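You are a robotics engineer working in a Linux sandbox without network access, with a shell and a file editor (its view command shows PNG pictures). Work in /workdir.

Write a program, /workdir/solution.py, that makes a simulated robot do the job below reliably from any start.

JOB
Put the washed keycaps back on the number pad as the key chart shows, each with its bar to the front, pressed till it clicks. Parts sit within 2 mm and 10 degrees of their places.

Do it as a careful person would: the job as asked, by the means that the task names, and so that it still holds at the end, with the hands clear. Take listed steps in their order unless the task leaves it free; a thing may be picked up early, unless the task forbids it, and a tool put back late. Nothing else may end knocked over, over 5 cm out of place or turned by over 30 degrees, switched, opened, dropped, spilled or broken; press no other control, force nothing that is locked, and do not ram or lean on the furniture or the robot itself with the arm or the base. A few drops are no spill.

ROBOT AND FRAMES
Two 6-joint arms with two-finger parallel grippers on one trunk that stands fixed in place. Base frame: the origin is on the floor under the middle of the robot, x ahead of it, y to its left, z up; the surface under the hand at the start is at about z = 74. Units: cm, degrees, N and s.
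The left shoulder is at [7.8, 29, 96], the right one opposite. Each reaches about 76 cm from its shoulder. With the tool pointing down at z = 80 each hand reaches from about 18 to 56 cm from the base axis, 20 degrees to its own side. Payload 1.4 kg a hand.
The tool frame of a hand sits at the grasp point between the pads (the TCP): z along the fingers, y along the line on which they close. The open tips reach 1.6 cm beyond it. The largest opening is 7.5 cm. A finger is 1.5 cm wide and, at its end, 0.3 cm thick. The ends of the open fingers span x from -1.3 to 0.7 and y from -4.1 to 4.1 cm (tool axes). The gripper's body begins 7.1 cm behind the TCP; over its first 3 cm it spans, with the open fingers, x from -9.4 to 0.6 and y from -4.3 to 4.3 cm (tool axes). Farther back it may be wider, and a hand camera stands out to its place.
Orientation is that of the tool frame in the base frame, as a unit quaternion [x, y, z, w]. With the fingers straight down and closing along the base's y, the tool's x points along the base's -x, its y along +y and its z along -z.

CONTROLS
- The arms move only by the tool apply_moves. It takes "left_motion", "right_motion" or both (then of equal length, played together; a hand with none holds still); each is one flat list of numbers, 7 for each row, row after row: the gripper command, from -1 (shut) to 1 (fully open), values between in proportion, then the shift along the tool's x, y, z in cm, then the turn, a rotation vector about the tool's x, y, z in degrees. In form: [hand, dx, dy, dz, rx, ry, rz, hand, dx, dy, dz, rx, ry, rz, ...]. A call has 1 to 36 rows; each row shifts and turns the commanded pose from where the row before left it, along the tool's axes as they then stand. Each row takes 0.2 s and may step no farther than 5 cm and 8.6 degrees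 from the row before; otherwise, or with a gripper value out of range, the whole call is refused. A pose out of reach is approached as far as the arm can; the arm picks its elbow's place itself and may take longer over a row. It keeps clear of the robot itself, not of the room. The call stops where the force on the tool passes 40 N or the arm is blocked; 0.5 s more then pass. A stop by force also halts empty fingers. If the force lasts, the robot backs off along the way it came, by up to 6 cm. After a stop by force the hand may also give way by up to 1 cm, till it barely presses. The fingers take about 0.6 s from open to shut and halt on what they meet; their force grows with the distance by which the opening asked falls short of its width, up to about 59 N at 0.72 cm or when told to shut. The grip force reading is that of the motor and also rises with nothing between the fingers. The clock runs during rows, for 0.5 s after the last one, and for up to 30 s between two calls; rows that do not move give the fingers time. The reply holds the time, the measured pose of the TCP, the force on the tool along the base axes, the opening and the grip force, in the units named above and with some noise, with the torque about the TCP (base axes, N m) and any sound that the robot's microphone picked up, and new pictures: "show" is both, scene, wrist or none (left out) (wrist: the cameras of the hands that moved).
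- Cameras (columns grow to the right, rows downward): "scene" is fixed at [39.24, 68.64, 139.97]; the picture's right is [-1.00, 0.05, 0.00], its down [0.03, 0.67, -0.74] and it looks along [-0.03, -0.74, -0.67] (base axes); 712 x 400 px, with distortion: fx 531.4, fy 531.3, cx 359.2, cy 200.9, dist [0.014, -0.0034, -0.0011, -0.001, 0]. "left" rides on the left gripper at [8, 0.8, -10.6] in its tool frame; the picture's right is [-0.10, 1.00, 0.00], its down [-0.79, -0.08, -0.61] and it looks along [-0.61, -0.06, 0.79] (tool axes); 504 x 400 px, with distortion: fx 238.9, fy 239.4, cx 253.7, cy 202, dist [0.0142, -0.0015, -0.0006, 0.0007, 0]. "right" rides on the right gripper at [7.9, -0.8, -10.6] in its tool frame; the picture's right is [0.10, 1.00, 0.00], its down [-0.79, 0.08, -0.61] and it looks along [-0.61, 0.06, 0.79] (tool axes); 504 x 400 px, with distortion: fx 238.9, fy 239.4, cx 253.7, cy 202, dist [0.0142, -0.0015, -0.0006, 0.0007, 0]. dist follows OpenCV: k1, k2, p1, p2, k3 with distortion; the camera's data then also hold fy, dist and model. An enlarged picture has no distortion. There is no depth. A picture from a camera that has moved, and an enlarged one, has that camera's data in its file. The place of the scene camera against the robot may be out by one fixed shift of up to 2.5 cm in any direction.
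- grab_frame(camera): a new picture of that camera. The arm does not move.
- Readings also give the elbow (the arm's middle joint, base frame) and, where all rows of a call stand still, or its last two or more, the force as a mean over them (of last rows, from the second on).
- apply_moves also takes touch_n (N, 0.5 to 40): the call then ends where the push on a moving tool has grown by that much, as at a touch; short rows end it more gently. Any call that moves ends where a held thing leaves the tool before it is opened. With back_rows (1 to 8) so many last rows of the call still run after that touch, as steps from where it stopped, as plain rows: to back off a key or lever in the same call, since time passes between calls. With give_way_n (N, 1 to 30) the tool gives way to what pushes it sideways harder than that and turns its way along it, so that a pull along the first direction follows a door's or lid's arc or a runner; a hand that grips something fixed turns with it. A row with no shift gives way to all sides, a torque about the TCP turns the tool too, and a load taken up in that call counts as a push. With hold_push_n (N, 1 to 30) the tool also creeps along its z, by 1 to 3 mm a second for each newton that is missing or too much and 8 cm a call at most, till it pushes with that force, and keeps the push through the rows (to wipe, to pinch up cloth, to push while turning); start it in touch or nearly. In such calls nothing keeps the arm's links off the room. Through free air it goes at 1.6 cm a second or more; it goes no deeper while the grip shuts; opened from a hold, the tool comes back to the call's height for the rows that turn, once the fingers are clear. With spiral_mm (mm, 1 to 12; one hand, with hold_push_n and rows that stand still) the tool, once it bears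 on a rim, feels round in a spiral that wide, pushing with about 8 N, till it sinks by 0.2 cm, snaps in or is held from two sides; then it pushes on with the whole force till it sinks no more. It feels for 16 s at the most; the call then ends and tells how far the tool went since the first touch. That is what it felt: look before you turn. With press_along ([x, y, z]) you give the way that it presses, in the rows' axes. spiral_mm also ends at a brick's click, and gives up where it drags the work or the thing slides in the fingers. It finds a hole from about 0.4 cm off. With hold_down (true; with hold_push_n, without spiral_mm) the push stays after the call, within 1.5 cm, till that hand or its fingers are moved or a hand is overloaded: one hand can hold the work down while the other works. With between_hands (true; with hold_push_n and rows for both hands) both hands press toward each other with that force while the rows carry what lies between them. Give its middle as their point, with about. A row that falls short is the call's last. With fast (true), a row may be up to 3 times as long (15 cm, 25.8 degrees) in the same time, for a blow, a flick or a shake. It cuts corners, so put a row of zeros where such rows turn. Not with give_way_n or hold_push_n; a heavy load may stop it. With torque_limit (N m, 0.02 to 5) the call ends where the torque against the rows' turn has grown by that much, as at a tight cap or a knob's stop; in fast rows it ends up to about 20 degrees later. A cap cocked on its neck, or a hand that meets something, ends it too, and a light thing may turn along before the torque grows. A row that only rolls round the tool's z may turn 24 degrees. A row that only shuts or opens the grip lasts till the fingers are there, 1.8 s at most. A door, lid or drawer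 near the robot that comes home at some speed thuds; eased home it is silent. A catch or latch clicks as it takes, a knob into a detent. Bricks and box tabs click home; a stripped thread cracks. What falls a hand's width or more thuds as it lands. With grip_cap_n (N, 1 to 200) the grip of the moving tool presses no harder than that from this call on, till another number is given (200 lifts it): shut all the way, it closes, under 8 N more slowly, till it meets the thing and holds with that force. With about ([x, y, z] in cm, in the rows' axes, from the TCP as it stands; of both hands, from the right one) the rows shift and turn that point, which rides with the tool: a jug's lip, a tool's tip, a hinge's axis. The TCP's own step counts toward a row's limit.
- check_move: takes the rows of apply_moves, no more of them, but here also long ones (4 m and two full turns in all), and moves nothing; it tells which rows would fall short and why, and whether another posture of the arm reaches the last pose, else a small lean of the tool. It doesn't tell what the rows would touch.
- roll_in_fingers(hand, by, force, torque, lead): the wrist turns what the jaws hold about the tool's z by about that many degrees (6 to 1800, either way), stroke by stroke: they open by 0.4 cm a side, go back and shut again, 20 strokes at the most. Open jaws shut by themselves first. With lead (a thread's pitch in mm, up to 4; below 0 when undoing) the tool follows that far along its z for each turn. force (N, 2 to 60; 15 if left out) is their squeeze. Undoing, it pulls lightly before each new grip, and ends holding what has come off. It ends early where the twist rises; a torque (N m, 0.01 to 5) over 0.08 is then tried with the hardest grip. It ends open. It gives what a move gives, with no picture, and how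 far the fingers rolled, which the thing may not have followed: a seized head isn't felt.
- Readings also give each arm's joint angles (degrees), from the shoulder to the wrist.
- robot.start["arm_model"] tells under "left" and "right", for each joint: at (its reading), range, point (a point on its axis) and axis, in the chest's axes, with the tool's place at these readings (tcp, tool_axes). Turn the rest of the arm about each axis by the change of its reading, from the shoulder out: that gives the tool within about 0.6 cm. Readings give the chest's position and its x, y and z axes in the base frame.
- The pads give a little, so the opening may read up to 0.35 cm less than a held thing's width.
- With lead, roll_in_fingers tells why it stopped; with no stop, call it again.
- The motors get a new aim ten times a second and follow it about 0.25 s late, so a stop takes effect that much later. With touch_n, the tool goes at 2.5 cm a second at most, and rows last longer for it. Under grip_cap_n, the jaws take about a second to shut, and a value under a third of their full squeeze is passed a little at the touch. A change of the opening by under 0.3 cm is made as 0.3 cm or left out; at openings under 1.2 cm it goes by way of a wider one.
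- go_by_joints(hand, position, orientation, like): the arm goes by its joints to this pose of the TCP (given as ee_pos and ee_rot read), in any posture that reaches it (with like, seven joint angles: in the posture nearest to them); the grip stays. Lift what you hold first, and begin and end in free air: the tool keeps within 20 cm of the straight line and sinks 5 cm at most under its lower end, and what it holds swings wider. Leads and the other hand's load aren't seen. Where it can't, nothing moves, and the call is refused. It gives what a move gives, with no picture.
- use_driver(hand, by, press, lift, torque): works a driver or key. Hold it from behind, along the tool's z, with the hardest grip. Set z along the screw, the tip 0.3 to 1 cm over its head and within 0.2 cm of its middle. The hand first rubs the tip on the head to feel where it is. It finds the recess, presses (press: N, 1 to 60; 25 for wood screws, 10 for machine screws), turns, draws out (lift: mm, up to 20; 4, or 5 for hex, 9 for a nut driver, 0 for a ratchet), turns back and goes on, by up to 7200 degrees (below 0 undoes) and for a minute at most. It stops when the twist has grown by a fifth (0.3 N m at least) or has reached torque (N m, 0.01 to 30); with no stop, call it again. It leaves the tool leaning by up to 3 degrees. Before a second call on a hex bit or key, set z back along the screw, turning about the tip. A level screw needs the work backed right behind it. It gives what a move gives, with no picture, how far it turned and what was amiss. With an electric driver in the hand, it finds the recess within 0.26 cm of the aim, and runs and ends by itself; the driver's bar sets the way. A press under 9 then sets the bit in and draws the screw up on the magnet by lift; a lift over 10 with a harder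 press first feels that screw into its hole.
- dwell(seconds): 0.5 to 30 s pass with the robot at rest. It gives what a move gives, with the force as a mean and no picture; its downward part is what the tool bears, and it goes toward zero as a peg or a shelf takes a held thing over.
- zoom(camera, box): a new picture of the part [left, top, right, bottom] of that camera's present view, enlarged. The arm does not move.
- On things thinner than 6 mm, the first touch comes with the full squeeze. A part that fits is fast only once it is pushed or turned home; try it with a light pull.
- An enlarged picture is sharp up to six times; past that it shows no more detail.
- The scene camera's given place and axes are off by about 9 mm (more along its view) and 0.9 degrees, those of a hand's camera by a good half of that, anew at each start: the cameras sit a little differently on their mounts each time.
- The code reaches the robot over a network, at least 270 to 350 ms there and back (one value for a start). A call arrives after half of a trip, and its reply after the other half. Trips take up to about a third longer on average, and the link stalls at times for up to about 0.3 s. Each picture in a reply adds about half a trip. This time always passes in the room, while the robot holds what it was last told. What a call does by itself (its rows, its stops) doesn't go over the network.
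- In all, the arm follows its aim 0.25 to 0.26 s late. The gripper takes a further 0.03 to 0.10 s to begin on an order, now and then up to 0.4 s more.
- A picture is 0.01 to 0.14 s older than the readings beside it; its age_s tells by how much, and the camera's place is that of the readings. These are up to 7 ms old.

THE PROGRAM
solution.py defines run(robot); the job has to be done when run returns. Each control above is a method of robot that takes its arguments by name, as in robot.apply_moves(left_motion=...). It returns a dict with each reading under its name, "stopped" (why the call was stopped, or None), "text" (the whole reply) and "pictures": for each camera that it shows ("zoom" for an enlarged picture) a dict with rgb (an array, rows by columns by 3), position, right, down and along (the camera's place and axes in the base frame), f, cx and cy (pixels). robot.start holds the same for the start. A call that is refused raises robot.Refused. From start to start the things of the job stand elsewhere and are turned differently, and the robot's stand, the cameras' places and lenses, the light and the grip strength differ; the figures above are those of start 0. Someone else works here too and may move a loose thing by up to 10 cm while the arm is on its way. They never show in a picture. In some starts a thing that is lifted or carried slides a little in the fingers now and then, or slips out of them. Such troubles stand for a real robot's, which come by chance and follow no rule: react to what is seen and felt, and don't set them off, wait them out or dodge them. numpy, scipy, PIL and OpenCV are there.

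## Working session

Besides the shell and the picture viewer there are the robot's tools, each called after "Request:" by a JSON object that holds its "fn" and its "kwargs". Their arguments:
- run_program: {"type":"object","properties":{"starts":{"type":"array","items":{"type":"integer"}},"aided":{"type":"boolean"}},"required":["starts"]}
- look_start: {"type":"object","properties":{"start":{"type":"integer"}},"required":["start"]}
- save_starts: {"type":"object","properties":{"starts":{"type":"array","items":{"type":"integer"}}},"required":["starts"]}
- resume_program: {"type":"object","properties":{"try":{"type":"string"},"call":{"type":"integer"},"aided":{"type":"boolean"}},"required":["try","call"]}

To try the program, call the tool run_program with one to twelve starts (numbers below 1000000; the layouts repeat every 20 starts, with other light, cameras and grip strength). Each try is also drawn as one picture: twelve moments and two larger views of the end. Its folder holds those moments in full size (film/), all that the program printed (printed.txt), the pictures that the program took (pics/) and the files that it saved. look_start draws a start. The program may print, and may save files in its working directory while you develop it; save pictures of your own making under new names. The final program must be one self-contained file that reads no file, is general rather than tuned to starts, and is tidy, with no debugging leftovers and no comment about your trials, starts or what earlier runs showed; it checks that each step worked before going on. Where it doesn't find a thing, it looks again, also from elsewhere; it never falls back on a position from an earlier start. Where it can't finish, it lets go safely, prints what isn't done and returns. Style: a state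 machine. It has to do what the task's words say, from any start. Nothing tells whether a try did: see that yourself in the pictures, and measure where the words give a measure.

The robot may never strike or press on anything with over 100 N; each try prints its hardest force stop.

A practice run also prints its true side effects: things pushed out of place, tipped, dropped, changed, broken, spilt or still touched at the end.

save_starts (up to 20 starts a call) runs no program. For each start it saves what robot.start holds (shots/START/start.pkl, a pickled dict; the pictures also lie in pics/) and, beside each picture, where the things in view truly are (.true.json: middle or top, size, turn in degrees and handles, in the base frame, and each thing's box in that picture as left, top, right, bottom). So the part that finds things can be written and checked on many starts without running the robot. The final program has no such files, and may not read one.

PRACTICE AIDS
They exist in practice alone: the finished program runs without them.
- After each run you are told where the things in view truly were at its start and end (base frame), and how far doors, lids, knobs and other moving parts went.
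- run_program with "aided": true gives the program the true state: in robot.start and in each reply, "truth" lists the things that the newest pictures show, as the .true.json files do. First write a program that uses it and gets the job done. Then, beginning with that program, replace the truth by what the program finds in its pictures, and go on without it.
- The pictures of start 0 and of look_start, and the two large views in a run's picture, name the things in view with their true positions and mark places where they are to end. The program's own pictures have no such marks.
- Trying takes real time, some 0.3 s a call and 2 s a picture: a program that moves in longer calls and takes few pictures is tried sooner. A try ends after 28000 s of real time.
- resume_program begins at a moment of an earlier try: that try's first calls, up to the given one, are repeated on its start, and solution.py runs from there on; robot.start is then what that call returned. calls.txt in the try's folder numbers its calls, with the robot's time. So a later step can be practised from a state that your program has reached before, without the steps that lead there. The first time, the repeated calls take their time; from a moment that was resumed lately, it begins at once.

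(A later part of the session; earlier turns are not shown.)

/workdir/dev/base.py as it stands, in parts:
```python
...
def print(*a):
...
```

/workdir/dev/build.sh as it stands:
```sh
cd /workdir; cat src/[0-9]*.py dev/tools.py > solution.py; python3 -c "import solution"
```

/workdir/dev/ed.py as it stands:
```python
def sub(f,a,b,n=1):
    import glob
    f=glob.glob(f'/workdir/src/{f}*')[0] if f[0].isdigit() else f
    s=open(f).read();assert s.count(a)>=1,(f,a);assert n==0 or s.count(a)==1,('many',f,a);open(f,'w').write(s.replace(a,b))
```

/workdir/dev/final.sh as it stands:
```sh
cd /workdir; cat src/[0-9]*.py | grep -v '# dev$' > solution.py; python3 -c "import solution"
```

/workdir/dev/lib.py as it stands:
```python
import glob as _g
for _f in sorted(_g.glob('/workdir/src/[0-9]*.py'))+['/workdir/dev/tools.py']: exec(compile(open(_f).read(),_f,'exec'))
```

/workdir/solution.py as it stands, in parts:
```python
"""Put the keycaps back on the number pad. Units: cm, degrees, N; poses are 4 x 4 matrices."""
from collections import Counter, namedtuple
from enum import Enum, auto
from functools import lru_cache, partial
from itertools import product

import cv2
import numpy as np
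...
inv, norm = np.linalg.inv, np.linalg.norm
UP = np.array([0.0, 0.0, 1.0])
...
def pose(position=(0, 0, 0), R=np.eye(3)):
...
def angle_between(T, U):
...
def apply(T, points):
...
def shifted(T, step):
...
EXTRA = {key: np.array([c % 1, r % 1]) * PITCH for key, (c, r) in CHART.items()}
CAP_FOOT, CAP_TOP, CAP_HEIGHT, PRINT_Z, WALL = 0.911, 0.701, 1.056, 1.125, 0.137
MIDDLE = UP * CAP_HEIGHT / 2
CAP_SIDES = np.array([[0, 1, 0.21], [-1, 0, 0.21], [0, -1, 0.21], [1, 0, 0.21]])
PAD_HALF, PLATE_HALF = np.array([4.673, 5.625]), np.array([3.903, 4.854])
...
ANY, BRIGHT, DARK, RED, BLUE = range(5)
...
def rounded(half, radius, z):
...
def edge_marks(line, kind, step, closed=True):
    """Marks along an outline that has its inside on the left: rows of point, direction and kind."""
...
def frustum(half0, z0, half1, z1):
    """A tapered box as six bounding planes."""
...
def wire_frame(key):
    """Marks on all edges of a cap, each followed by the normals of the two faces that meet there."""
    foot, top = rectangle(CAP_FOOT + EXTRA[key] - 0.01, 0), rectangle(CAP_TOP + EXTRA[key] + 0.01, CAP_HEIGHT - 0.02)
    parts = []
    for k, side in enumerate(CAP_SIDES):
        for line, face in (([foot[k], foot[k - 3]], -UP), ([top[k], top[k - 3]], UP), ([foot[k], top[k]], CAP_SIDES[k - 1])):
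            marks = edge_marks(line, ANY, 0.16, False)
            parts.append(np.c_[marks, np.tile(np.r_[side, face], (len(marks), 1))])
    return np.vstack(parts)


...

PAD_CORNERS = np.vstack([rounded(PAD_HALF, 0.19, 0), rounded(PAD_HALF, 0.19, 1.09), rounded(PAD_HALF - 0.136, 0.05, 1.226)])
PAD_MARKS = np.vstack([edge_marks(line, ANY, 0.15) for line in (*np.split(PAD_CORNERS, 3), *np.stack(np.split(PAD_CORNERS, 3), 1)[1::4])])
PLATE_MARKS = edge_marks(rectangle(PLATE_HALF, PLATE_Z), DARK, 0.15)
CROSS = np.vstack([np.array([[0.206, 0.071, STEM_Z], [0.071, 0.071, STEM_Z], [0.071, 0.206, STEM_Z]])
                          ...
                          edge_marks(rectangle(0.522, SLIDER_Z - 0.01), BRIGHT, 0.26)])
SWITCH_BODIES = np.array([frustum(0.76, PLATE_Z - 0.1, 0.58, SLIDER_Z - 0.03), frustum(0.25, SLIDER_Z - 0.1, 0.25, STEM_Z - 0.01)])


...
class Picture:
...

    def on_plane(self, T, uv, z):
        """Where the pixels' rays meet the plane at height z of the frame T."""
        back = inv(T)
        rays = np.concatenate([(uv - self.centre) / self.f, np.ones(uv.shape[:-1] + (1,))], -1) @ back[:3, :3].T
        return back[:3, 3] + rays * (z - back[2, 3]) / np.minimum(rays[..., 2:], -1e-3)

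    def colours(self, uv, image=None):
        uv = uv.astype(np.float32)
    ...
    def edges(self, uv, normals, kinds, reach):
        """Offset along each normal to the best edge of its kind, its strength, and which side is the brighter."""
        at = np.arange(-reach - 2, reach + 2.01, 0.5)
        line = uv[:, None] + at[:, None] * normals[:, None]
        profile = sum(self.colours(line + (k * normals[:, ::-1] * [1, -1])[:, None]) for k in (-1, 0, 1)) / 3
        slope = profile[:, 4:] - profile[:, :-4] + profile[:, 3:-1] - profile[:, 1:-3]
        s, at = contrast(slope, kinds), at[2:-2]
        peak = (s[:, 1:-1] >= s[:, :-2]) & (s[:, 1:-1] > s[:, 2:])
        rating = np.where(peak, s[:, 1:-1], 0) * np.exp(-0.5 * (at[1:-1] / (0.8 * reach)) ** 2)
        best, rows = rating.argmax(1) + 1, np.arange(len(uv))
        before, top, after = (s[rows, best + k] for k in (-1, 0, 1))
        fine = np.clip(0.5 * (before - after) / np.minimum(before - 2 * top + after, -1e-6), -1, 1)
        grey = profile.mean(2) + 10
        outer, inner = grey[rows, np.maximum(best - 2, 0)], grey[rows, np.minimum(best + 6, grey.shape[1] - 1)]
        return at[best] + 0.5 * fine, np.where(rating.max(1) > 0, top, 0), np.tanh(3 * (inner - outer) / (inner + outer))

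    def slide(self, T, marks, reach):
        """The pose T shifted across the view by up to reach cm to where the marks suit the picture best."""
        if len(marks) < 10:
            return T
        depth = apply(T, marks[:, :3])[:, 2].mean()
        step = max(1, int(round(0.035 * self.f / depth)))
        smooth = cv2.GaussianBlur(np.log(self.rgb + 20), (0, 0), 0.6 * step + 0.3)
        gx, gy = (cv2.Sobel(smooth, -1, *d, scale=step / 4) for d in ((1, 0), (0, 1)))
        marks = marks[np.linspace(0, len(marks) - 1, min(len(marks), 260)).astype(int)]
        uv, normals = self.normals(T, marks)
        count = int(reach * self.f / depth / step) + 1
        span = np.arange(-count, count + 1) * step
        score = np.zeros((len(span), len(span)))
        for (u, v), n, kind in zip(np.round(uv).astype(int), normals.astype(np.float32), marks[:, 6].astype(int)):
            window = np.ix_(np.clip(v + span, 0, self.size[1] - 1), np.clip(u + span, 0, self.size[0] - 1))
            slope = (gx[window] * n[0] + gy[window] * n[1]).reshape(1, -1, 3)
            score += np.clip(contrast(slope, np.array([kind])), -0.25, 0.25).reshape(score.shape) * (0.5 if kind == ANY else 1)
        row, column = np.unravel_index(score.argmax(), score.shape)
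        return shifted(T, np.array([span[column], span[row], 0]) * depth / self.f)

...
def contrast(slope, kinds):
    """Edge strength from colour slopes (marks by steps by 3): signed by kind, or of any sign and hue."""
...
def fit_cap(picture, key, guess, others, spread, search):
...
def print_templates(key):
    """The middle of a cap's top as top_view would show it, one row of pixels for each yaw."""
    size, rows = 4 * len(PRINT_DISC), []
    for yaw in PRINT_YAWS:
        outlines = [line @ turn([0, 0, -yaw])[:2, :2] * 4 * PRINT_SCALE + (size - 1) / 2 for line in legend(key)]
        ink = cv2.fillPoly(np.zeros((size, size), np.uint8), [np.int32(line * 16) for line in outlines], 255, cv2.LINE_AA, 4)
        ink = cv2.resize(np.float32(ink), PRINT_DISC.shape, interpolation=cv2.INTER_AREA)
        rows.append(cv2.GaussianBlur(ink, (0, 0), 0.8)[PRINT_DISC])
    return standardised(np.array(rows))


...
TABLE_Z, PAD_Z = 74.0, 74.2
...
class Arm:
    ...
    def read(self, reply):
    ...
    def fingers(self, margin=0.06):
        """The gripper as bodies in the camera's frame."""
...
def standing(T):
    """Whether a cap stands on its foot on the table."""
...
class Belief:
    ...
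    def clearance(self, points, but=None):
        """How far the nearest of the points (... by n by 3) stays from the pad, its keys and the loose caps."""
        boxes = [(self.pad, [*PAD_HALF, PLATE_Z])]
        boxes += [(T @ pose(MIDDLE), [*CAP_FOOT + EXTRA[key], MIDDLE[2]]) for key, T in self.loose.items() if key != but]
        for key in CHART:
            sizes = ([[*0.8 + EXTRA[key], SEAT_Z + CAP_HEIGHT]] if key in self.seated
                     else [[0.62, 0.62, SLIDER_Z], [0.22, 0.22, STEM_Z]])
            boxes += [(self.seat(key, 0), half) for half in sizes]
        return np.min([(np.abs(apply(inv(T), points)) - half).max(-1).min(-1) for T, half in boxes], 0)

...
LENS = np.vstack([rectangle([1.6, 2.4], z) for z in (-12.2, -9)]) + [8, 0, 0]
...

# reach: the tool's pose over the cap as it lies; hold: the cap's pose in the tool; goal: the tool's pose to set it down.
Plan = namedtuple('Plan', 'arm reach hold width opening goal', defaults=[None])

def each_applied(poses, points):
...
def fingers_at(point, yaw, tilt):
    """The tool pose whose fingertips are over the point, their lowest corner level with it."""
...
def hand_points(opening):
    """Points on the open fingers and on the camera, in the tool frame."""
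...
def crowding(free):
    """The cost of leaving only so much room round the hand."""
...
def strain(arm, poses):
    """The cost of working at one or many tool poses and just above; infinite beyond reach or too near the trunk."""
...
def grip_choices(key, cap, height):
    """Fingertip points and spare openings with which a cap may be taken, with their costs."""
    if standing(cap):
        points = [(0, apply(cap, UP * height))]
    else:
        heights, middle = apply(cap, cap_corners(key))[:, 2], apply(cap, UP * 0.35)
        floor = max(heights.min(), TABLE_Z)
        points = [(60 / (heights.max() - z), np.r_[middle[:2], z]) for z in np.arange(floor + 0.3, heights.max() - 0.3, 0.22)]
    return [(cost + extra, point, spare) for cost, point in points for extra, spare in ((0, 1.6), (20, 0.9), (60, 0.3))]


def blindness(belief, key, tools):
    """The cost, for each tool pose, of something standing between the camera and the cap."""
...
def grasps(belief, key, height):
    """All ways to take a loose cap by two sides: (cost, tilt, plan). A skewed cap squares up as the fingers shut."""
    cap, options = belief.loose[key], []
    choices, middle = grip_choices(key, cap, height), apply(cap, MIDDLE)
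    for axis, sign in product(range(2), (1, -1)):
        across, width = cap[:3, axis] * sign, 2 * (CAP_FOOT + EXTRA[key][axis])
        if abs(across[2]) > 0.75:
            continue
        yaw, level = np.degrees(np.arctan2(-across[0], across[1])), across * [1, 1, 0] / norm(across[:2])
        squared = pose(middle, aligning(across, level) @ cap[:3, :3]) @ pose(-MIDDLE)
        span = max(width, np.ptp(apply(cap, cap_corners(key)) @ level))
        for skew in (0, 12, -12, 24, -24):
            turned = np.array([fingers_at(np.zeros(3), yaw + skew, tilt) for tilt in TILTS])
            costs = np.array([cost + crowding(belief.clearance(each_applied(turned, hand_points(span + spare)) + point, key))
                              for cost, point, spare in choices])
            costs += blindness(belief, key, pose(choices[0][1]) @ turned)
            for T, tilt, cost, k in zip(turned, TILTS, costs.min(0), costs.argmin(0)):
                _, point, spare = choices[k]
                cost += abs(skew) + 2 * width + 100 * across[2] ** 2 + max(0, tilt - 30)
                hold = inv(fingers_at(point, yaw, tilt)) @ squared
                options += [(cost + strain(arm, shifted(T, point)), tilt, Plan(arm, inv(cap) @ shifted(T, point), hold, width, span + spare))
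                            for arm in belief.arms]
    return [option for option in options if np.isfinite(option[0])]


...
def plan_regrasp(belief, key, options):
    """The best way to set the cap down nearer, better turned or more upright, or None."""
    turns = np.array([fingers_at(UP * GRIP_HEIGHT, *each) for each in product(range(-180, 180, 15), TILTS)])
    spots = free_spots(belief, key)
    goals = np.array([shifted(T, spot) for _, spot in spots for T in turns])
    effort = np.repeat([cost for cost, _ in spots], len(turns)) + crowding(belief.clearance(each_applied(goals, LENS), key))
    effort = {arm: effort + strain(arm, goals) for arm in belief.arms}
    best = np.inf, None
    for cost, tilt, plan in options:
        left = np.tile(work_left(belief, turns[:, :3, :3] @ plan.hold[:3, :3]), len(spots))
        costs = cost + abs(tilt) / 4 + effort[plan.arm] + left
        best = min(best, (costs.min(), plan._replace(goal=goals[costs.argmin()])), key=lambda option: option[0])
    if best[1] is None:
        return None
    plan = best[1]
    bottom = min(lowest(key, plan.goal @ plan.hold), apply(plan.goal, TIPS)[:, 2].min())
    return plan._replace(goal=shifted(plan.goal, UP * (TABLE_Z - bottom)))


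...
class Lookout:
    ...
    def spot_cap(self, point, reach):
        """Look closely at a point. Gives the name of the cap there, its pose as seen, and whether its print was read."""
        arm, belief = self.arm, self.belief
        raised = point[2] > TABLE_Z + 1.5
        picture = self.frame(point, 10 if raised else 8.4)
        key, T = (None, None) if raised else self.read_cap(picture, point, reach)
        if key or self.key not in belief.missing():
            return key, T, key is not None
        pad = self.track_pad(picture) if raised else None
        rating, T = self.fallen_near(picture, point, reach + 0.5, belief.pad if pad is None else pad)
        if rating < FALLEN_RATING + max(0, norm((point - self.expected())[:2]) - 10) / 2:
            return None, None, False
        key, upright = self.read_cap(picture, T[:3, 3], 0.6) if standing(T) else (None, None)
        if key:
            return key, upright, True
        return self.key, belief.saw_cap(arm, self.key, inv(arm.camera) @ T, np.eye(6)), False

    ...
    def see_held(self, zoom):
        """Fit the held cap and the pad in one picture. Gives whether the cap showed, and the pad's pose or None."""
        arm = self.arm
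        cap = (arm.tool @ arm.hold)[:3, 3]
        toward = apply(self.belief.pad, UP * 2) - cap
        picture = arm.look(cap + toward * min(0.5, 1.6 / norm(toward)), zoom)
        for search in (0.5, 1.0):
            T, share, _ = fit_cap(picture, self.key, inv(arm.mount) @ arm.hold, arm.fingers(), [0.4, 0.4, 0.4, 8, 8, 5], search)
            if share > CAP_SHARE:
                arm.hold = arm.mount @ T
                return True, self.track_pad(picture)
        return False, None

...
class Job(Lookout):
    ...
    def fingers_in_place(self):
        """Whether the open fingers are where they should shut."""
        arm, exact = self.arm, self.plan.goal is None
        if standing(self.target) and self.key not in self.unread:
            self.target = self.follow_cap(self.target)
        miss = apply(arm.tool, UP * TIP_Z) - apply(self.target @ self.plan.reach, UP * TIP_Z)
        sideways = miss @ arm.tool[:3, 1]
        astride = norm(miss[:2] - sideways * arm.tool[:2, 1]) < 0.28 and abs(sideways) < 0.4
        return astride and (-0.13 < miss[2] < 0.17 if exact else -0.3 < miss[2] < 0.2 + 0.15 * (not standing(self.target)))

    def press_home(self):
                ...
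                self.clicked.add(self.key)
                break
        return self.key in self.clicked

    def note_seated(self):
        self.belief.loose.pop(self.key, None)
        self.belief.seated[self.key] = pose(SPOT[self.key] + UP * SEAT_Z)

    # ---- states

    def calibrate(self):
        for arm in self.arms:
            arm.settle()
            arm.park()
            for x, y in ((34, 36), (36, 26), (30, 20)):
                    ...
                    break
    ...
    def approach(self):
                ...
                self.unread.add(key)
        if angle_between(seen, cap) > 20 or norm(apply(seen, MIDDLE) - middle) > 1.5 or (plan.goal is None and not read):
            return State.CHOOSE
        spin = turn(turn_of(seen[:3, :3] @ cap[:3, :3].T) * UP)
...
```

```bash
cd /workdir && cp -r src /tmp/src_before && cat > /tmp/e.py <<'EOF'
exec(open('/workdir/dev/ed.py').read())
sub('20','''        for line, face in (([foot[k], foot[k - 3]], -UP), ([top[k], top[k - 3]], UP), ([foot[k], top[k]], CAP_SIDES[k - 1])):
''','''        lines = [foot[k], foot[k - 3]], [top[k], top[k - 3]], [foot[k], top[k]]
        for line, face in zip(lines, (-UP, UP, CAP_SIDES[k - 1])):
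''')
sub('20','''PAD_CORNERS = np.vstack([rounded(PAD_HALF, 0.19, 0), rounded(PAD_HALF, 0.19, 1.09), rounded(PAD_HALF - 0.136, 0.05, 1.226)])
PAD_MARKS = np.vstack([edge_marks(line, ANY, 0.15) for line in (*np.split(PAD_CORNERS, 3), *np.stack(np.split(PAD_CORNERS, 3), 1)[1::4])])
''','''PAD_RINGS = [rounded(PAD_HALF, 0.19, 0), rounded(PAD_HALF, 0.19, 1.09), rounded(PAD_HALF - 0.136, 0.05, 1.226)]
PAD_CORNERS = np.vstack(PAD_RINGS)
PAD_MARKS = np.vstack([edge_marks(line, ANY, 0.15) for line in (*PAD_RINGS, *np.stack(PAD_RINGS, 1)[1::4])])
''')
sub('20','''SLIDER_Z - 0.03), frustum(0.25''','''SLIDER_Z - 0.03),
                          frustum(0.25''')
sub('30','''        return at[best] + 0.5 * fine, np.where(rating.max(1) > 0, top, 0), np.tanh(3 * (inner - outer) / (inner + outer))
''','''        brighter = np.tanh(3 * (inner - outer) / (inner + outer))
        return at[best] + 0.5 * fine, np.where(rating.max(1) > 0, top, 0), brighter
''')
sub('30','''            score += np.clip(contrast(slope, np.array([kind])), -0.25, 0.25).reshape(score.shape) * (0.5 if kind == ANY else 1)
''','''            support = np.clip(contrast(slope, np.array([kind])), -0.25, 0.25).reshape(score.shape)
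            score += support * (0.5 if kind == ANY else 1)
''')
sub('30','''    def on_plane(self, T, uv, z):
        """Where the pixels' rays meet the plane at height z of the frame T."""
        back = inv(T)
        rays = np.concatenate([(uv - self.centre) / self.f, np.ones(uv.shape[:-1] + (1,))], -1) @ back[:3, :3].T
        return back[:3, 3] + rays * (z - back[2, 3]) / np.minimum(rays[..., 2:], -1e-3)

''','')
sub('35','''        ink = cv2.fillPoly(np.zeros((size, size), np.uint8), [np.int32(line * 16) for line in outlines], 255, cv2.LINE_AA, 4)
''','''        ink = np.zeros((size, size), np.uint8)
        cv2.fillPoly(ink, [np.int32(line * 16) for line in outlines], 255, cv2.LINE_AA, 4)
''')
sub('50','''        boxes += [(T @ pose(MIDDLE), [*CAP_FOOT + EXTRA[key], MIDDLE[2]]) for key, T in self.loose.items() if key != but]
''','''        boxes += [(T @ pose(MIDDLE), [*CAP_FOOT + EXTRA[key], MIDDLE[2]])
                  for key, T in self.loose.items() if key != but]
''')
sub('60','''# reach: the tool's pose over the cap as it lies; hold: the cap's pose in the tool; goal: the tool's pose to set it down.
''','''# reach: the tool's pose on the cap as it lies; hold: the cap's pose in the tool; goal: the tool's pose to set it down.
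''')
sub('60','''        floor = max(heights.min(), TABLE_Z)
        points = [(60 / (heights.max() - z), np.r_[middle[:2], z]) for z in np.arange(floor + 0.3, heights.max() - 0.3, 0.22)]
''','''        floor, top = max(heights.min(), TABLE_Z), heights.max()
        points = [(60 / (top - z), np.r_[middle[:2], z]) for z in np.arange(floor + 0.3, top - 0.3, 0.22)]
''')
sub('60','''            costs = np.array([cost + crowding(belief.clearance(each_applied(turned, hand_points(span + spare)) + point, key))
                              for cost, point, spare in choices])
            costs += blindness(belief, key, pose(choices[0][1]) @ turned)
''','''            hands = np.array([each_applied(turned, hand_points(span + spare)) + point for _, point, spare in choices])
            costs = np.array([[cost] for cost, _, _ in choices]) + crowding(belief.clearance(hands, key))
            costs += blindness(belief, key, pose(choices[0][1]) @ turned)
''')
sub('60','''                hold = inv(fingers_at(point, yaw, tilt)) @ squared
                options += [(cost + strain(arm, shifted(T, point)), tilt, Plan(arm, inv(cap) @ shifted(T, point), hold, width, span + spare))
                            for arm in belief.arms]
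''','''                tool, hold = shifted(T, point), inv(fingers_at(point, yaw, tilt)) @ squared
                options += [(cost + strain(arm, tool), tilt, Plan(arm, inv(cap) @ tool, hold, width, span + spare))
                            for arm in belief.arms]
''')
sub('60','''    effort = np.repeat([cost for cost, _ in spots], len(turns)) + crowding(belief.clearance(each_applied(goals, LENS), key))
''','''    effort = np.repeat([cost for cost, _ in spots], len(turns))
    effort += crowding(belief.clearance(each_applied(goals, LENS), key))
''')
sub('65','''"""Look closely at a point. Gives the name of the cap there, its pose as seen, and whether its print was read."""''','''"""Look closely at a point. Gives the cap's name, its pose as seen, and whether its print was read."""''')
sub('65','''        for search in (0.5, 1.0):
            T, share, _ = fit_cap(picture, self.key, inv(arm.mount) @ arm.hold, arm.fingers(), [0.4, 0.4, 0.4, 8, 8, 5], search)
''','''        guess = inv(arm.mount) @ arm.hold
        for search in (0.5, 1.0):
            T, share, _ = fit_cap(picture, self.key, guess, arm.fingers(), [0.4, 0.4, 0.4, 8, 8, 5], search)
''')
sub('70','''        return astride and (-0.13 < miss[2] < 0.17 if exact else -0.3 < miss[2] < 0.2 + 0.15 * (not standing(self.target)))
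''','''        low, high = (-0.13, 0.17) if exact else (-0.3, 0.2 if standing(self.target) else 0.35)
        return astride and low < miss[2] < high
''')
sub('70','''        if angle_between(seen, cap) > 20 or norm(apply(seen, MIDDLE) - middle) > 1.5 or (plan.goal is None and not read):
''','''        moved = angle_between(seen, cap) > 20 or norm(apply(seen, MIDDLE) - middle) > 1.5
        if moved or (plan.goal is None and not read):
''')
sub('70','''    # ---- states

''','''    # ------------------------------------------------------------ states

''')
sub('00','''"""Put the keycaps back on the number pad. Units: cm, degrees, N; poses are 4 x 4 matrices."""
''','''"""Put the keycaps back on the number pad.

The hand cameras find the pad and read each cap's print. One cap after the other is picked up (and set down again
first if it lies badly), steered onto its switch by sight, and pressed till it clicks. Job is the state machine.
Units: cm, degrees, N; poses are 4 x 4 matrices.
"""
''')
EOF
python3 /tmp/e.py && bash dev/final.sh && awk 'length>120' solution.py; python3 dev/t_plan2.py a > /tmp/a2.txt; python3 - <<'EOF'
print(sum(a.split()[:-1]!=b.split()[:-1] for a,b in zip(open('/tmp/a1.txt'),open('/tmp/a2.txt'))), len(open('/tmp/a2.txt').readlines()))
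EOF
python3 dev/t_plan2.py b 1 | tail -24
```

```text
0 20
[ 60. -13.] 102 3.6 plus:r35>35(102) l-20>45(37) l15 2.8
[40.  1.] 102 0.7 two:r-25>45(32) l5 1.0
[31. 18.] 102 11.7 seven:l-25>45(32) l15 0.9
[41. 19.] 102 2.9 four:l45>-25(32) r20 0.9
[ 45. -13.] 180 7.9 seven:r-25>45(110) l-20>45(37) l5 1.6
[37. -7.] 102 4.0 nine:r-25>45(32) l5 0.9
[39.  4.] 102 0.2 one:r45>-25(32) l5 0.9
[61. 16.] 102 0.8 enter:l30>30(102) l-20>45(37) l5 2.7
[ 39. -12.] 102 2.4 four:r-25>45(32) l10 1.0
[ 59. -18.] 0 1.1 enter:r-25>l30 1.0
[ 45. -17.] 180 1.6 plus:r-20>45(115) r-20>45(37) l15 1.6
[57. 10.] 102 0.5 five:r45>-25(32) l5 0.9
[57.  5.] 180 1.4 minus:l40>-25(115) r-25>45(32) l15 1.7
[ 54. -13.] 102 2.4 plus:r15>15(102) l-20>45(37) r15 1.6
[52. 19.] 0 5.2 two:l10 0.3
[ 56. -10.] 180 2.0 star:r-25>45(110) r-20>45(37) l20 1.7
[57. 23.] 102 9.2 slash:l45>-25(32) r20 1.0
[45. -6.] 102 3.4 three:l40>-25(37) l10 1.0
[51. 16.] 102 1.6 lock:r45>-25(32) l30 0.9
[56. 28.] 102 1.3 two:l40>-25(37) l5 1.0
[45. 25.] 0 3.0 three:l5 0.3
[ 49. -19.] 102 1.2 one:r-20>45(37) l5 0.9
[59. 22.] 180 2.4 plus:l-25>45(110) r-20>45(37) r15 2.3
[55. -9.] 0 0.8 nine:r10 0.3
```

```bash
cd /workdir && bash dev/build.sh
```

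```text
(no output)
```

Request:
{"fn": "run_program", "kwargs": {"starts": [1005,1106,1212,1313,1414,1515,1618,1719]}}

```text
start 1005: the program ran to its end; ended at 911 s after 410 calls; force stops 0; side effects: none; picture: runs/041_start1005/film.png
truly, at the start (base frame, cm): number pad middle [48.8, 13.6, 74.7], turned 95.0 degrees; lock keycap middle [58.9, 13.4, 74.5], turned 153.0 degrees; slash keycap middle [45.3, -13.5, 74.5], turned -86.0 degrees; star keycap middle [52.4, 26.8, 74.5], turned -118.0 degrees; minus keycap middle [39.4, 38.2, 74.5], turned -71.0 degrees; seven keycap middle [41.5, 1.3, 74.5], turned -141.0 degrees; eight keycap middle [43.4, 38.8, 74.5], turned -55.0 degrees; nine keycap middle [38.0, -4.6, 74.5], turned -86.0 degrees; plus keycap middle [34.6, 22.6, 74.5], turned -120.0 degrees; four keycap middle [58.1, 22.2, 74.5], turned -108.0 degrees; five keycap middle [57.2, -1.8, 74.5], turned -68.0 degrees; six keycap middle [48.6, 0.4, 74.5], turned 57.0 degrees; one keycap middle [56.5, 3.7, 74.5], turned -79.0 degrees; two keycap middle [42.2, -3.4, 74.5], turned -86.0 degrees; three keycap middle [50.0, 32.2, 74.5], turned -137.0 degrees; enter keycap middle [43.8, 25.9, 74.5], turned -70.0 degrees
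truly, at the end (base frame, cm): number pad middle [48.9, 13.7, 74.7], turned 93.0 degrees; lock keycap middle [45.3, 10.6, 76.3], turned 94.0 degrees; slash keycap middle [45.2, 12.5, 76.3], turned 94.0 degrees; star keycap middle [45.0, 14.4, 76.3], turned 93.0 degrees; minus keycap middle [44.9, 16.3, 76.3], turned 93.0 degrees; seven keycap middle [47.2, 10.8, 76.3], turned 94.0 degrees; eight keycap middle [47.1, 12.7, 76.3], turned 94.0 degrees; nine keycap middle [46.9, 14.6, 76.3], turned 94.0 degrees; plus keycap middle [47.8, 16.5, 76.3], turned 93.0 degrees; four keycap middle [49.1, 10.9, 76.3], turned 94.0 degrees; five keycap middle [49.0, 12.8, 76.3], turned 94.0 degrees; six keycap middle [48.8, 14.7, 76.3], turned 93.0 degrees; one keycap middle [51.0, 11.0, 76.3], turned 93.0 degrees; two keycap middle [50.9, 12.9, 76.3], turned 94.0 degrees; three keycap middle [50.7, 14.8, 76.3], turned 93.0 degrees; enter keycap middle [51.6, 16.7, 76.3], turned 94.0 degrees
The cap "nine" slipped out of the fingers.
All caps have clicked home and were seen in their places.

start 1106: the program ran to its end; ended at 658 s after 334 calls; force stops 0; side effects: none; picture: runs/041_start1106/film.png
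truly, at the start (base frame, cm): number pad middle [53.5, 15.0, 74.7], turned -90.0 degrees; lock keycap middle [52.9, 5.7, 74.5], turned 59.0 degrees; slash keycap middle [47.2, -12.2, 74.5], turned -45.0 degrees; star keycap middle [62.5, 21.1, 74.5], turned -139.0 degrees; minus keycap middle [36.6, 30.5, 74.5], turned -99.0 degrees; seven keycap middle [45.4, 1.2, 74.5], turned -174.0 degrees; eight keycap middle [54.4, 37.8, 74.5], turned -27.0 degrees; nine keycap middle [36.9, 5.1, 74.5], turned -92.0 degrees; plus keycap middle [37.0, 19.7, 74.5], turned -86.0 degrees; four keycap middle [64.3, 26.4, 74.5], turned -102.0 degrees; five keycap middle [48.8, -5.5, 74.5], turned -117.0 degrees; six keycap middle [49.6, -0.2, 74.5], turned -85.0 degrees; one keycap middle [61.4, 7.4, 74.5], turned 19.0 degrees; two keycap middle [61.4, 0.8, 74.5], turned -125.0 degrees; three keycap middle [70.3, 34.7, 74.5], turned -69.0 degrees; enter keycap middle [49.9, 26.2, 74.5], turned -108.0 degrees
truly, at the end (base frame, cm): number pad middle [53.5, 15.0, 74.7], turned -90.0 degrees; lock keycap middle [57.3, 17.9, 76.3], turned -90.0 degrees; slash keycap middle [57.3, 16.0, 76.3], turned -91.0 degrees; star keycap middle [57.3, 14.1, 76.3], turned -90.0 degrees; minus keycap middle [57.3, 12.2, 76.3], turned -89.0 degrees; seven keycap middle [55.4, 17.9, 76.3], turned -90.0 degrees; eight keycap middle [55.4, 16.0, 76.3], turned -90.0 degrees; nine keycap middle [55.4, 14.1, 76.3], turned -91.0 degrees; plus keycap middle [54.4, 12.2, 76.3], turned -90.0 degrees; four keycap middle [53.5, 17.9, 76.3], turned -90.0 degrees; five keycap middle [53.5, 16.0, 76.3], turned -91.0 degrees; six keycap middle [53.5, 14.1, 76.3], turned -91.0 degrees; one keycap middle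 [51.6, 17.9, 76.3], turned -92.0 degrees; two keycap middle [51.6, 16.0, 76.3], turned -90.0 degrees; three keycap middle [51.6, 14.1, 76.3], turned -90.0 degrees; enter keycap middle [50.6, 12.2, 76.3], turned -90.0 degrees
All caps have clicked home and were seen in their places.

start 1212: the program ran to its end; ended at 1178 s after 545 calls; force stops 1, the hardest at 40 N; side effects: none; picture: runs/041_start1212/film.png
truly, at the start (base frame, cm): number pad middle [48.5, 10.0, 74.7], turned -90.0 degrees; lock keycap middle [37.0, 7.2, 74.5], turned -83.0 degrees; slash keycap middle [40.3, -9.8, 74.5], turned -96.0 degrees; star keycap middle [50.0, 26.2, 74.5], turned 140.0 degrees; minus keycap middle [43.5, 37.8, 74.5], turned 136.0 degrees; seven keycap middle [40.0, 3.3, 74.5], turned -79.0 degrees; eight keycap middle [51.1, 19.0, 74.5], turned -46.0 degrees; nine keycap middle [34.9, -0.6, 74.5], turned -72.0 degrees; plus keycap middle [42.7, 20.1, 74.5], turned -110.0 degrees; four keycap middle [57.7, 25.7, 74.5], turned -104.0 degrees; five keycap middle [50.8, -3.1, 74.5], turned -100.0 degrees; six keycap middle [52.8, -9.4, 74.5], turned -45.0 degrees; one keycap middle [42.8, -1.1, 74.5], turned -77.0 degrees; two keycap middle [48.2, -8.3, 74.5], turned -66.0 degrees; three keycap middle [53.5, 30.4, 74.5], turned -50.0 degrees; enter keycap middle [34.9, 20.6, 74.5], turned -38.0 degrees
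truly, at the end (base frame, cm): number pad middle [48.9, 10.1, 74.7], turned -91.0 degrees; lock keycap middle [52.8, 12.8, 76.3], turned -91.0 degrees; slash keycap middle [52.7, 10.9, 76.3], turned -91.0 degrees; star keycap middle [52.7, 9.0, 76.3], turned -91.0 degrees; minus keycap middle [52.6, 7.1, 76.3], turned -90.0 degrees; seven keycap middle [50.9, 12.9, 76.3], turned -91.0 degrees; eight keycap middle [50.8, 11.0, 76.3], turned -91.0 degrees; nine keycap middle [50.8, 9.1, 76.3], turned -92.0 degrees; plus keycap middle [49.8, 7.2, 76.3], turned -91.0 degrees; four keycap middle [49.0, 12.9, 76.3], turned -92.0 degrees; five keycap middle [48.9, 11.0, 76.3], turned -91.0 degrees; six keycap middle [48.9, 9.1, 76.3], turned -91.0 degrees; one keycap middle [47.1, 13.0, 76.3], turned -91.0 degrees; two keycap middle [47.0, 11.1, 76.3], turned -91.0 degrees; three keycap middle [47.0, 9.2, 76.3], turned -92.0 degrees; enter keycap middle [46.0, 7.3, 76.3], turned -92.0 degrees
The cap "star" slipped out of the fingers.
The cap "lock" slipped out of the fingers.
The cap "one" slipped out of the fingers.
The cap "star" slipped out of the fingers.
All caps have clicked home and were seen in their places.

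start 1313: the program ran to its end; ended at 657 s after 330 calls; force stops 0; side effects: none; picture: runs/041_start1313/film.png
truly, at the start (base frame, cm): number pad middle [48.5, 0.0, 74.7], turned -90.0 degrees; lock keycap middle [36.1, -4.9, 74.5], turned -94.0 degrees; slash keycap middle [35.7, -20.4, 74.5], turned -66.0 degrees; star keycap middle [56.6, 7.1, 74.5], turned -86.0 degrees; minus keycap middle [51.7, 26.7, 74.5], turned -82.0 degrees; seven keycap middle [36.5, -13.3, 74.5], turned 29.0 degrees; eight keycap middle [51.0, 22.1, 74.5], turned -76.0 degrees; nine keycap middle [43.4, -15.9, 74.5], turned -174.0 degrees; plus keycap middle [37.7, -0.5, 74.5], turned -128.0 degrees; four keycap middle [48.2, 17.5, 74.5], turned -104.0 degrees; five keycap middle [54.4, -18.2, 74.5], turned -133.0 degrees; six keycap middle [45.3, -8.9, 74.5], turned -61.0 degrees; one keycap middle [48.0, -14.6, 74.5], turned -48.0 degrees; two keycap middle [48.9, -19.3, 74.5], turned -110.0 degrees; three keycap middle [56.4, 23.4, 74.5], turned -78.0 degrees; enter keycap middle [39.1, 12.6, 74.5], turned -158.0 degrees
truly, at the end (base frame, cm): number pad middle [48.3, -0.5, 74.7], turned -91.0 degrees; lock keycap middle [52.2, 2.3, 76.3], turned -91.0 degrees; slash keycap middle [52.1, 0.3, 76.3], turned -91.0 degrees; star keycap middle [52.1, -1.6, 76.3], turned -89.0 degrees; minus keycap middle [52.1, -3.5, 76.3], turned -90.0 degrees; seven keycap middle [50.3, 2.3, 76.3], turned -90.0 degrees; eight keycap middle [50.2, 0.4, 76.3], turned -91.0 degrees; nine keycap middle [50.2, -1.5, 76.3], turned -91.0 degrees; plus keycap middle [49.2, -3.4, 76.3], turned -91.0 degrees; four keycap middle [48.4, 2.3, 76.3], turned -92.0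 degrees; five keycap middle [48.3, 0.4, 76.3], turned -91.0 degrees; six keycap middle [48.3, -1.5, 76.3], turned -92.0 degrees; one keycap middle [46.5, 2.4, 76.3], turned -91.0 degrees; two keycap middle [46.4, 0.5, 76.3], turned -92.0 degrees; three keycap middle [46.4, -1.4, 76.3], turned -92.0 degrees; enter keycap middle [45.4, -3.3, 76.3], turned -91.0 degrees
Not done, on the pad, but no click was heard: three.

start 1414: the program ran to its end; ended at 561 s after 293 calls; force stops 0; side effects: none; picture: runs/041_start1414/film.png
truly, at the start (base frame, cm): number pad middle [48.5, 0.0, 74.7], turned -90.0 degrees; lock keycap middle [48.3, -14.1, 74.5], turned -95.0 degrees; slash keycap middle [34.8, -19.8, 74.5], turned 141.0 degrees; star keycap middle [61.2, 4.6, 74.5], turned -97.0 degrees; minus keycap middle [30.5, 17.1, 74.5], turned -84.0 degrees; seven keycap middle [34.3, -1.4, 74.5], turned -114.0 degrees; eight keycap middle [60.2, 16.8, 74.5], turned -72.0 degrees; nine keycap middle [38.2, -9.5, 74.5], turned -105.0 degrees; plus keycap middle [33.0, 6.2, 74.5], turned -100.0 degrees; four keycap middle [47.2, 9.2, 74.5], turned -125.0 degrees; five keycap middle [42.5, -9.5, 74.5], turned -86.0 degrees; six keycap middle [43.3, -14.6, 74.5], turned -88.0 degrees; one keycap middle [57.6, -10.7, 74.5], turned 168.0 degrees; two keycap middle [48.4, -22.3, 74.5], turned -116.0 degrees; enter keycap middle [44.9, 13.6, 74.5], turned -75.0 degrees; zero keycap middle [62.9, -17.1, 74.5], turned -98.0 degrees
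truly, at the end (base frame, cm): number pad middle [48.4, 0.2, 74.7], turned -87.0 degrees; lock keycap middle [52.0, 3.3, 76.3], turned -88.0 degrees; slash keycap middle [52.1, 1.4, 76.3], turned -87.0 degrees; star keycap middle [52.2, -0.5, 76.3], turned -87.0 degrees; minus keycap middle [52.3, -2.4, 76.3], turned -87.0 degrees; seven keycap middle [50.1, 3.2, 76.3], turned -87.0 degrees; eight keycap middle [50.2, 1.3, 76.3], turned -87.0 degrees; nine keycap middle [50.3, -0.6, 76.3], turned -88.0 degrees; plus keycap middle [49.5, -2.6, 76.3], turned -87.0 degrees; four keycap middle [48.2, 3.1, 76.3], turned -86.0 degrees; five keycap middle [48.3, 1.2, 76.3], turned -87.0 degrees; six keycap middle [48.4, -0.7, 76.3], turned -87.0 degrees; one keycap middle [46.3, 3.0, 76.3], turned -87.0 degrees; two keycap middle [46.4, 1.1, 76.3], turned -87.0 degrees; three keycap middle [46.5, -0.8, 76.3], turned -87.0 degrees; enter keycap middle [45.7, -2.8, 76.3], turned -88.0 degrees
All caps have clicked home and were seen in their places.

start 1515: the program ran to its end; ended at 632 s after 317 calls; force stops 0; side effects: none; picture: runs/041_start1515/film.png
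truly, at the start (base frame, cm): number pad middle [48.5, 5.0, 74.7], turned -90.0 degrees; lock keycap middle [50.3, -6.3, 74.5], turned -90.0 degrees; slash keycap middle [42.3, -16.4, 74.5], turned -85.0 degrees; star keycap middle [36.7, 14.0, 74.5], turned 107.0 degrees; minus keycap middle [51.0, 31.9, 74.5], turned 180.0 degrees; seven keycap middle [39.2, 1.3, 74.5], turned -103.0 degrees; eight keycap middle [47.4, 23.7, 74.5], turned -82.0 degrees; nine keycap middle [29.9, -4.0, 74.5], turned -119.0 degrees; plus keycap middle [32.3, 5.4, 74.5], turned -84.0 degrees; four keycap middle [50.4, 13.5, 74.5], turned -117.0 degrees; five keycap middle [64.4, -4.9, 74.5], turned -112.0 degrees; six keycap middle [35.9, -8.8, 74.5], turned -50.0 degrees; one keycap middle [54.5, -6.2, 74.5], turned -85.0 degrees; two keycap middle [54.5, -19.4, 74.5], turned -74.0 degrees; three keycap middle [47.3, 17.5, 74.5], turned -118.0 degrees; enter keycap middle [41.4, 17.4, 74.5], turned -130.0 degrees
truly, at the end (base frame, cm): number pad middle [49.0, 5.2, 74.7], turned -88.0 degrees; lock keycap middle [52.7, 8.2, 76.3], turned -89.0 degrees; slash keycap middle [52.8, 6.3, 76.3], turned -88.0 degrees; star keycap middle [52.8, 4.4, 76.3], turned -89.0 degrees; minus keycap middle [52.9, 2.5, 76.3], turned -88.0 degrees; seven keycap middle [50.8, 8.1, 76.3], turned -88.0 degrees; eight keycap middle [50.9, 6.2, 76.3], turned -88.0 degrees; nine keycap middle [50.9, 4.3, 76.3], turned -88.0 degrees; plus keycap middle [50.1, 2.4, 76.3], turned -89.0 degrees; four keycap middle [48.9, 8.1, 76.3], turned -88.0 degrees; five keycap middle [49.0, 6.2, 76.3], turned -88.0 degrees; six keycap middle [49.0, 4.3, 76.3], turned -88.0 degrees; one keycap middle [47.0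, 8.0, 76.3], turned -88.0 degrees; two keycap middle [47.1, 6.1, 76.3], turned -88.0 degrees; three keycap middle [47.1, 4.2, 76.3], turned -88.0 degrees; enter keycap middle [46.2, 2.3, 76.3], turned -89.0 degrees
All caps have clicked home and were seen in their places.

start 1618: the program ran to its end; ended at 805 s after 372 calls; force stops 0; side effects: none; picture: runs/041_start1618/film.png
truly, at the start (base frame, cm): number pad middle [53.9, 7.1, 74.7], turned 174.0 degrees; lock keycap middle [43.4, -7.1, 74.5], turned -115.0 degrees; slash keycap middle [42.8, -15.2, 74.5], turned -56.0 degrees; star keycap middle [58.4, 16.9, 74.5], turned -135.0 degrees; minus keycap middle [51.4, 27.7, 74.5], turned -129.0 degrees; seven keycap middle [53.4, -5.7, 74.5], turned 112.0 degrees; eight keycap middle [57.8, 23.0, 74.5], turned -97.0 degrees; nine keycap middle [37.3, -7.3, 74.5], turned -110.0 degrees; plus keycap middle [37.7, 5.3, 74.5], turned -112.0 degrees; four keycap middle [64.1, 9.0, 74.5], turned -15.0 degrees; five keycap middle [48.1, -14.6, 74.5], turned -113.0 degrees; six keycap middle [54.8, -12.5, 74.5], turned -97.0 degrees; one keycap middle [62.0, -9.8, 74.5], turned -102.0 degrees; two keycap middle [45.0, -20.5, 74.5], turned 0.0 degrees; three keycap middle [58.0, 32.5, 74.5], turned -80.0 degrees; enter keycap middle [43.6, 18.4, 74.5], turned -89.0 degrees
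truly, at the end (base frame, cm): number pad middle [53.8, 7.6, 74.7], turned 175.0 degrees; lock keycap middle [56.3, 3.5, 76.3], turned 173.0 degrees; slash keycap middle [54.4, 3.7, 76.3], turned 175.0 degrees; star keycap middle [52.5, 3.9, 76.3], turned 175.0 degrees; minus keycap middle [50.6, 4.0, 76.3], turned 175.0 degrees; seven keycap middle [56.4, 5.4, 76.3], turned 174.0 degrees; eight keycap middle [54.6, 5.6, 76.3], turned 175.0 degrees; nine keycap middle [52.7, 5.8, 76.3], turned 175.0 degrees; plus keycap middle [50.8, 6.9, 76.3], turned 176.0 degrees; four keycap middle [56.6, 7.3, 76.3], turned 173.0 degrees; five keycap middle [54.7, 7.5, 76.3], turned 174.0 degrees; six keycap middle [52.8, 7.7, 76.3], turned 175.0 degrees; one keycap middle [56.8, 9.2, 76.3], turned 176.0 degrees; two keycap middle [54.9, 9.4, 76.3], turned 175.0 degrees; three keycap middle [53.0, 9.6, 76.3], turned 174.0 degrees; enter keycap middle [51.2, 10.7, 76.3], turned 175.0 degrees
All caps have clicked home and were seen in their places.

start 1719: the program ran to its end; ended at 578 s after 301 calls; force stops 0; side effects: none; picture: runs/041_start1719/film.png
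truly, at the start (base frame, cm): number pad middle [48.5, 10.0, 74.7], turned -90.0 degrees; lock keycap middle [38.5, 9.4, 74.5], turned -112.0 degrees; slash keycap middle [39.5, -17.3, 74.5], turned -83.0 degrees; star keycap middle [51.7, 19.6, 74.5], turned -77.0 degrees; minus keycap middle [42.8, 35.9, 74.5], turned -91.0 degrees; seven keycap middle [36.7, 3.8, 74.5], turned 77.0 degrees; nine keycap middle [44.8, -10.1, 74.5], turned -87.0 degrees; plus keycap middle [36.1, 20.2, 74.5], turned -121.0 degrees; four keycap middle [58.5, 13.2, 74.5], turned -79.0 degrees; five keycap middle [45.4, -13.8, 74.5], turned -93.0 degrees; six keycap middle [39.6, -8.2, 74.5], turned -42.0 degrees; one keycap middle [50.2, -7.8, 74.5], turned 180.0 degrees; two keycap middle [56.9, -9.7, 74.5], turned -133.0 degrees; three keycap middle [53.2, 31.0, 74.5], turned -115.0 degrees; enter keycap middle [42.8, 21.8, 74.5], turned -126.0 degrees; zero keycap middle [54.2, -14.7, 74.5], turned 33.0 degrees
truly, at the end (base frame, cm): number pad middle [48.3, 10.1, 74.7], turned -90.0 degrees; lock keycap middle [52.1, 13.0, 76.3], turned -90.0 degrees; slash keycap middle [52.1, 11.1, 76.3], turned -91.0 degrees; star keycap middle [52.1, 9.2, 76.3], turned -90.0 degrees; minus keycap middle [52.1, 7.3, 76.3], turned -90.0 degrees; seven keycap middle [50.2, 13.0, 76.3], turned -90.0 degrees; eight keycap middle [50.2, 11.1, 76.3], turned -90.0 degrees; nine keycap middle [50.2, 9.2, 76.3], turned -90.0 degrees; plus keycap middle [49.3, 7.3, 76.3], turned -90.0 degrees; four keycap middle [48.3, 13.0, 76.3], turned -90.0 degrees; five keycap middle [48.3, 11.1, 76.3], turned -91.0 degrees; six keycap middle [48.3, 9.2, 76.3], turned -90.0 degrees; one keycap middle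 [46.4, 13.0, 76.3], turned -89.0 degrees; two keycap middle [46.4, 11.1, 76.3], turned -90.0 degrees; three keycap middle [46.4, 9.2, 76.3], turned -90.0 degrees; enter keycap middle [45.5, 7.3, 76.3], turned -90.0 degrees
All caps have clicked home and were seen in their places.
```

```bash
cd /workdir; python3 dev/summ.py -q 041 | cut -c1-260
```

```text
== 041_start1005
52 minus l5 g g g g(0.06,-0.09) h0.13 I(-0.03,-0.01,1.62) P17
80 slash r30 g g h0.11 <PUT_ASIDE@93>
111 lock l25 g g h-0.04 I(-0.05,0.03,1.60) P32!NOCLICK
127 lock PUSH k k P22
132 nine l0 g !Regrip 1.57 g LEFT !Dropped [38.02 -2.7  78.57] <LOST@143> S f18 f36 f25 f28 S S f17 f24 S f18 S f16 S S
187 nine l5 g g LEFT !Missed 0.0
244 six l15 g g g h-0.02 I(0.31,0.08,2.58) I(-0.41,0.16,1.90) I(-0.02,0.03,1.65) P22
315 two l5 g g LEFT !Missed 0.0
394 zero l10 g h-0.01 I(-0.05,0.03,1.59) P26 END 410 758
== 041_start1106
76 slash l30 g g g g(0.21,0.39) g(0.20,0.30) g(0.06,0.01) h0.02 I(0.08,0.01,1.61) P17
138 seven l5 g h-0.20 I(-0.22,-0.35,1.79) I(0.34,0.21,2.52) I(0.03,0.04,1.59) P26
153 plus l15 g g g g(0.08,-0.10) h0.10 I(0.02,-0.02,1.61) P26
170 six l20 g g g !Regrip 1.55 g(0.24,-0.05) h0.01 I(0.03,-0.02,1.62) P26
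246 two l5 g g !Regrip 1.53 g h-0.11 I(0.05,0.03,1.58) P26
274 enter l5 g g !Regrip 1.53 g g(0.06,0.10) h-0.06 I(0.29,-0.04,1.87) I(-0.01,0.03,1.63) blk P32
318 zero l5 g h-0.07 I(-0.01,-0.01,1.60) P26 END 334 524
== 041_start1212
65 star l0 g 'stopped in row 1 (left hand): the force on the tool passed its limit at 40 N (the readings are from  LEFT !Dropped [50.14 24.04 78.43] <LOST@73> S f24 f26 S
81 star l0 <LOST@83> S f29 f30 f33 S
89 star l-15R100[41.4,20.9,74.9] <LOST@91> S f17 pad0.0 S S S S S S S S S S S S S S S
233 lock l5 g g LEFT !Dropped [52.89 12.47 78.84] <LOST@242> S S f77 S
250 lock r-25R180[45.8,-4.2,75.1] f56 g
259 lock r-25R102[35.8,-7.0,74.9] f67 g
327 six r30 g h0.09 <PUT_ASIDE@338>
403 one l5 g g g LEFT !Dropped [47.03 12.47 78.14] <LOST@414> S f68 f68 f65 S
420 one l10R148[47.3,15.4,75.3] f43 g
427 one r-25R102[32.3,15.0,74.9] f51 g
475 zero r30 g h0.08 I(-0.09,0.04,1.57) blk P26 <LOST@489> S f79 S
496 star l-25R180[36.7,8.1,75.1] f69 g g
504 star r-25R102[35.8,-7.0,74.9] f66 g
513 star l20 !Replan 94 [-0.11 -0.6   0.01]
517 star l0 g LEFT !Dropped [36.03 -7.57 75.78] <LOST@524> S S
529 star l0 g h-0.29 I(0.04,-0.00,1.63) P26 END 545 1090
== 041_start1313
39 minus l30 g g g g(0.09,0.03) h-0.09 I(0.03,-0.00,1.60) P22
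70 slash r25 g h0.04 <PUT_ASIDE@81>
85 slash l25 "left hand out of reach, approached as far as the arm can: row 15 (row 15: the arm would meet the rob "left hand out of reach, approached as far as the arm can: row 3 (row 3: the arm would meet the robot "left hand out of reach, approached as far 
118 lock l25 g h0.04 I(-0.18,0.19,1.76) I(0.35,-0.01,2.58) I(-0.01,-0.02,1.62) P22
224 three l15 g h-0.06 I(0.17,-0.13,1.72) I(0.00,0.03,1.48) blk P32!NOCLICK
241 three PUSH k k blk OUTSIDE P32!NOCLICK
251 three PUSH k k blk OUTSIDE P32!NOCLICK
314 zero r10 g g h0.07 I(0.00,-0.00,1.58) P26 !Report {'not on the pad': [], 'on the pad, but no click was heard': ['three'], 'clicked, but not seen in place afterwards': []} END 330 526
== 041_start1414
77 star l30 <LOST@81> S f47 S
153 seven l15 g h0.16 I(0.04,0.01,1.60) P26 !Rock
277 zero r30 g h-0.13 I(0.02,-0.01,1.63) P26 END 293 439
== 041_start1515
94 slash l30 g h-0.26 I(-0.30,0.32,1.86) I(0.17,-0.26,1.83) I(0.05,0.02,1.62) P22
109 lock l30 g !Regrip 1.54 g h0.02 I(0.04,0.03,1.61) P22
211 four l5 g g g g(0.26,-0.11) !Regrip 1.54 g(0.18,-0.04) h0.07 I(-0.00,0.03,1.61) P26
284 dot l5 g !Regrip 1.54 g h-0.01 I(-0.00,-0.02,1.62) P26
299 zero r20 g h0.08 I(-0.02,0.03,1.59) P26 END 317 491
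== 041_start1618
40 minus l15 <LOST@44> S S
61 star l25 g h-0.14 I(-0.01,0.31,1.81) I(0.07,0.29,1.82) <PUT_ASIDE@74>
91 slash r30 g g g h0.05 <PUT_ASIDE@104>
123 lock l25 g h-0.14 I(-0.09,-0.26,1.82) I(0.09,0.45,1.81) I(-0.12,-0.01,1.61) blk blk P32!NOCLICK
143 lock PUSH k k P22
356 zero l15 g h0.07 I(-0.02,0.04,1.60) P26 END 372 621
== 041_start1719
162 five l30 g g !Regrip 1.54 g g(0.09,0.14) h-0.10 I(0.04,0.04,1.62) P22
205 two r30 g g g g(0.04,-0.01) h0.00 I(-0.18,-0.15,1.72) I(0.12,0.05,1.68) P22
239 enter l5 g g g g(0.24,-0.10) h0.09 I(0.03,-0.01,1.63) P22
269 zero r30 g !Regrip 3.5 g g g(0.04,0.21) g(0.13,0.13) !Regrip 3.48 g(0.24,-0.07) h-0.05 I(0.01,0.08,1.61) P22 END 301 443
```

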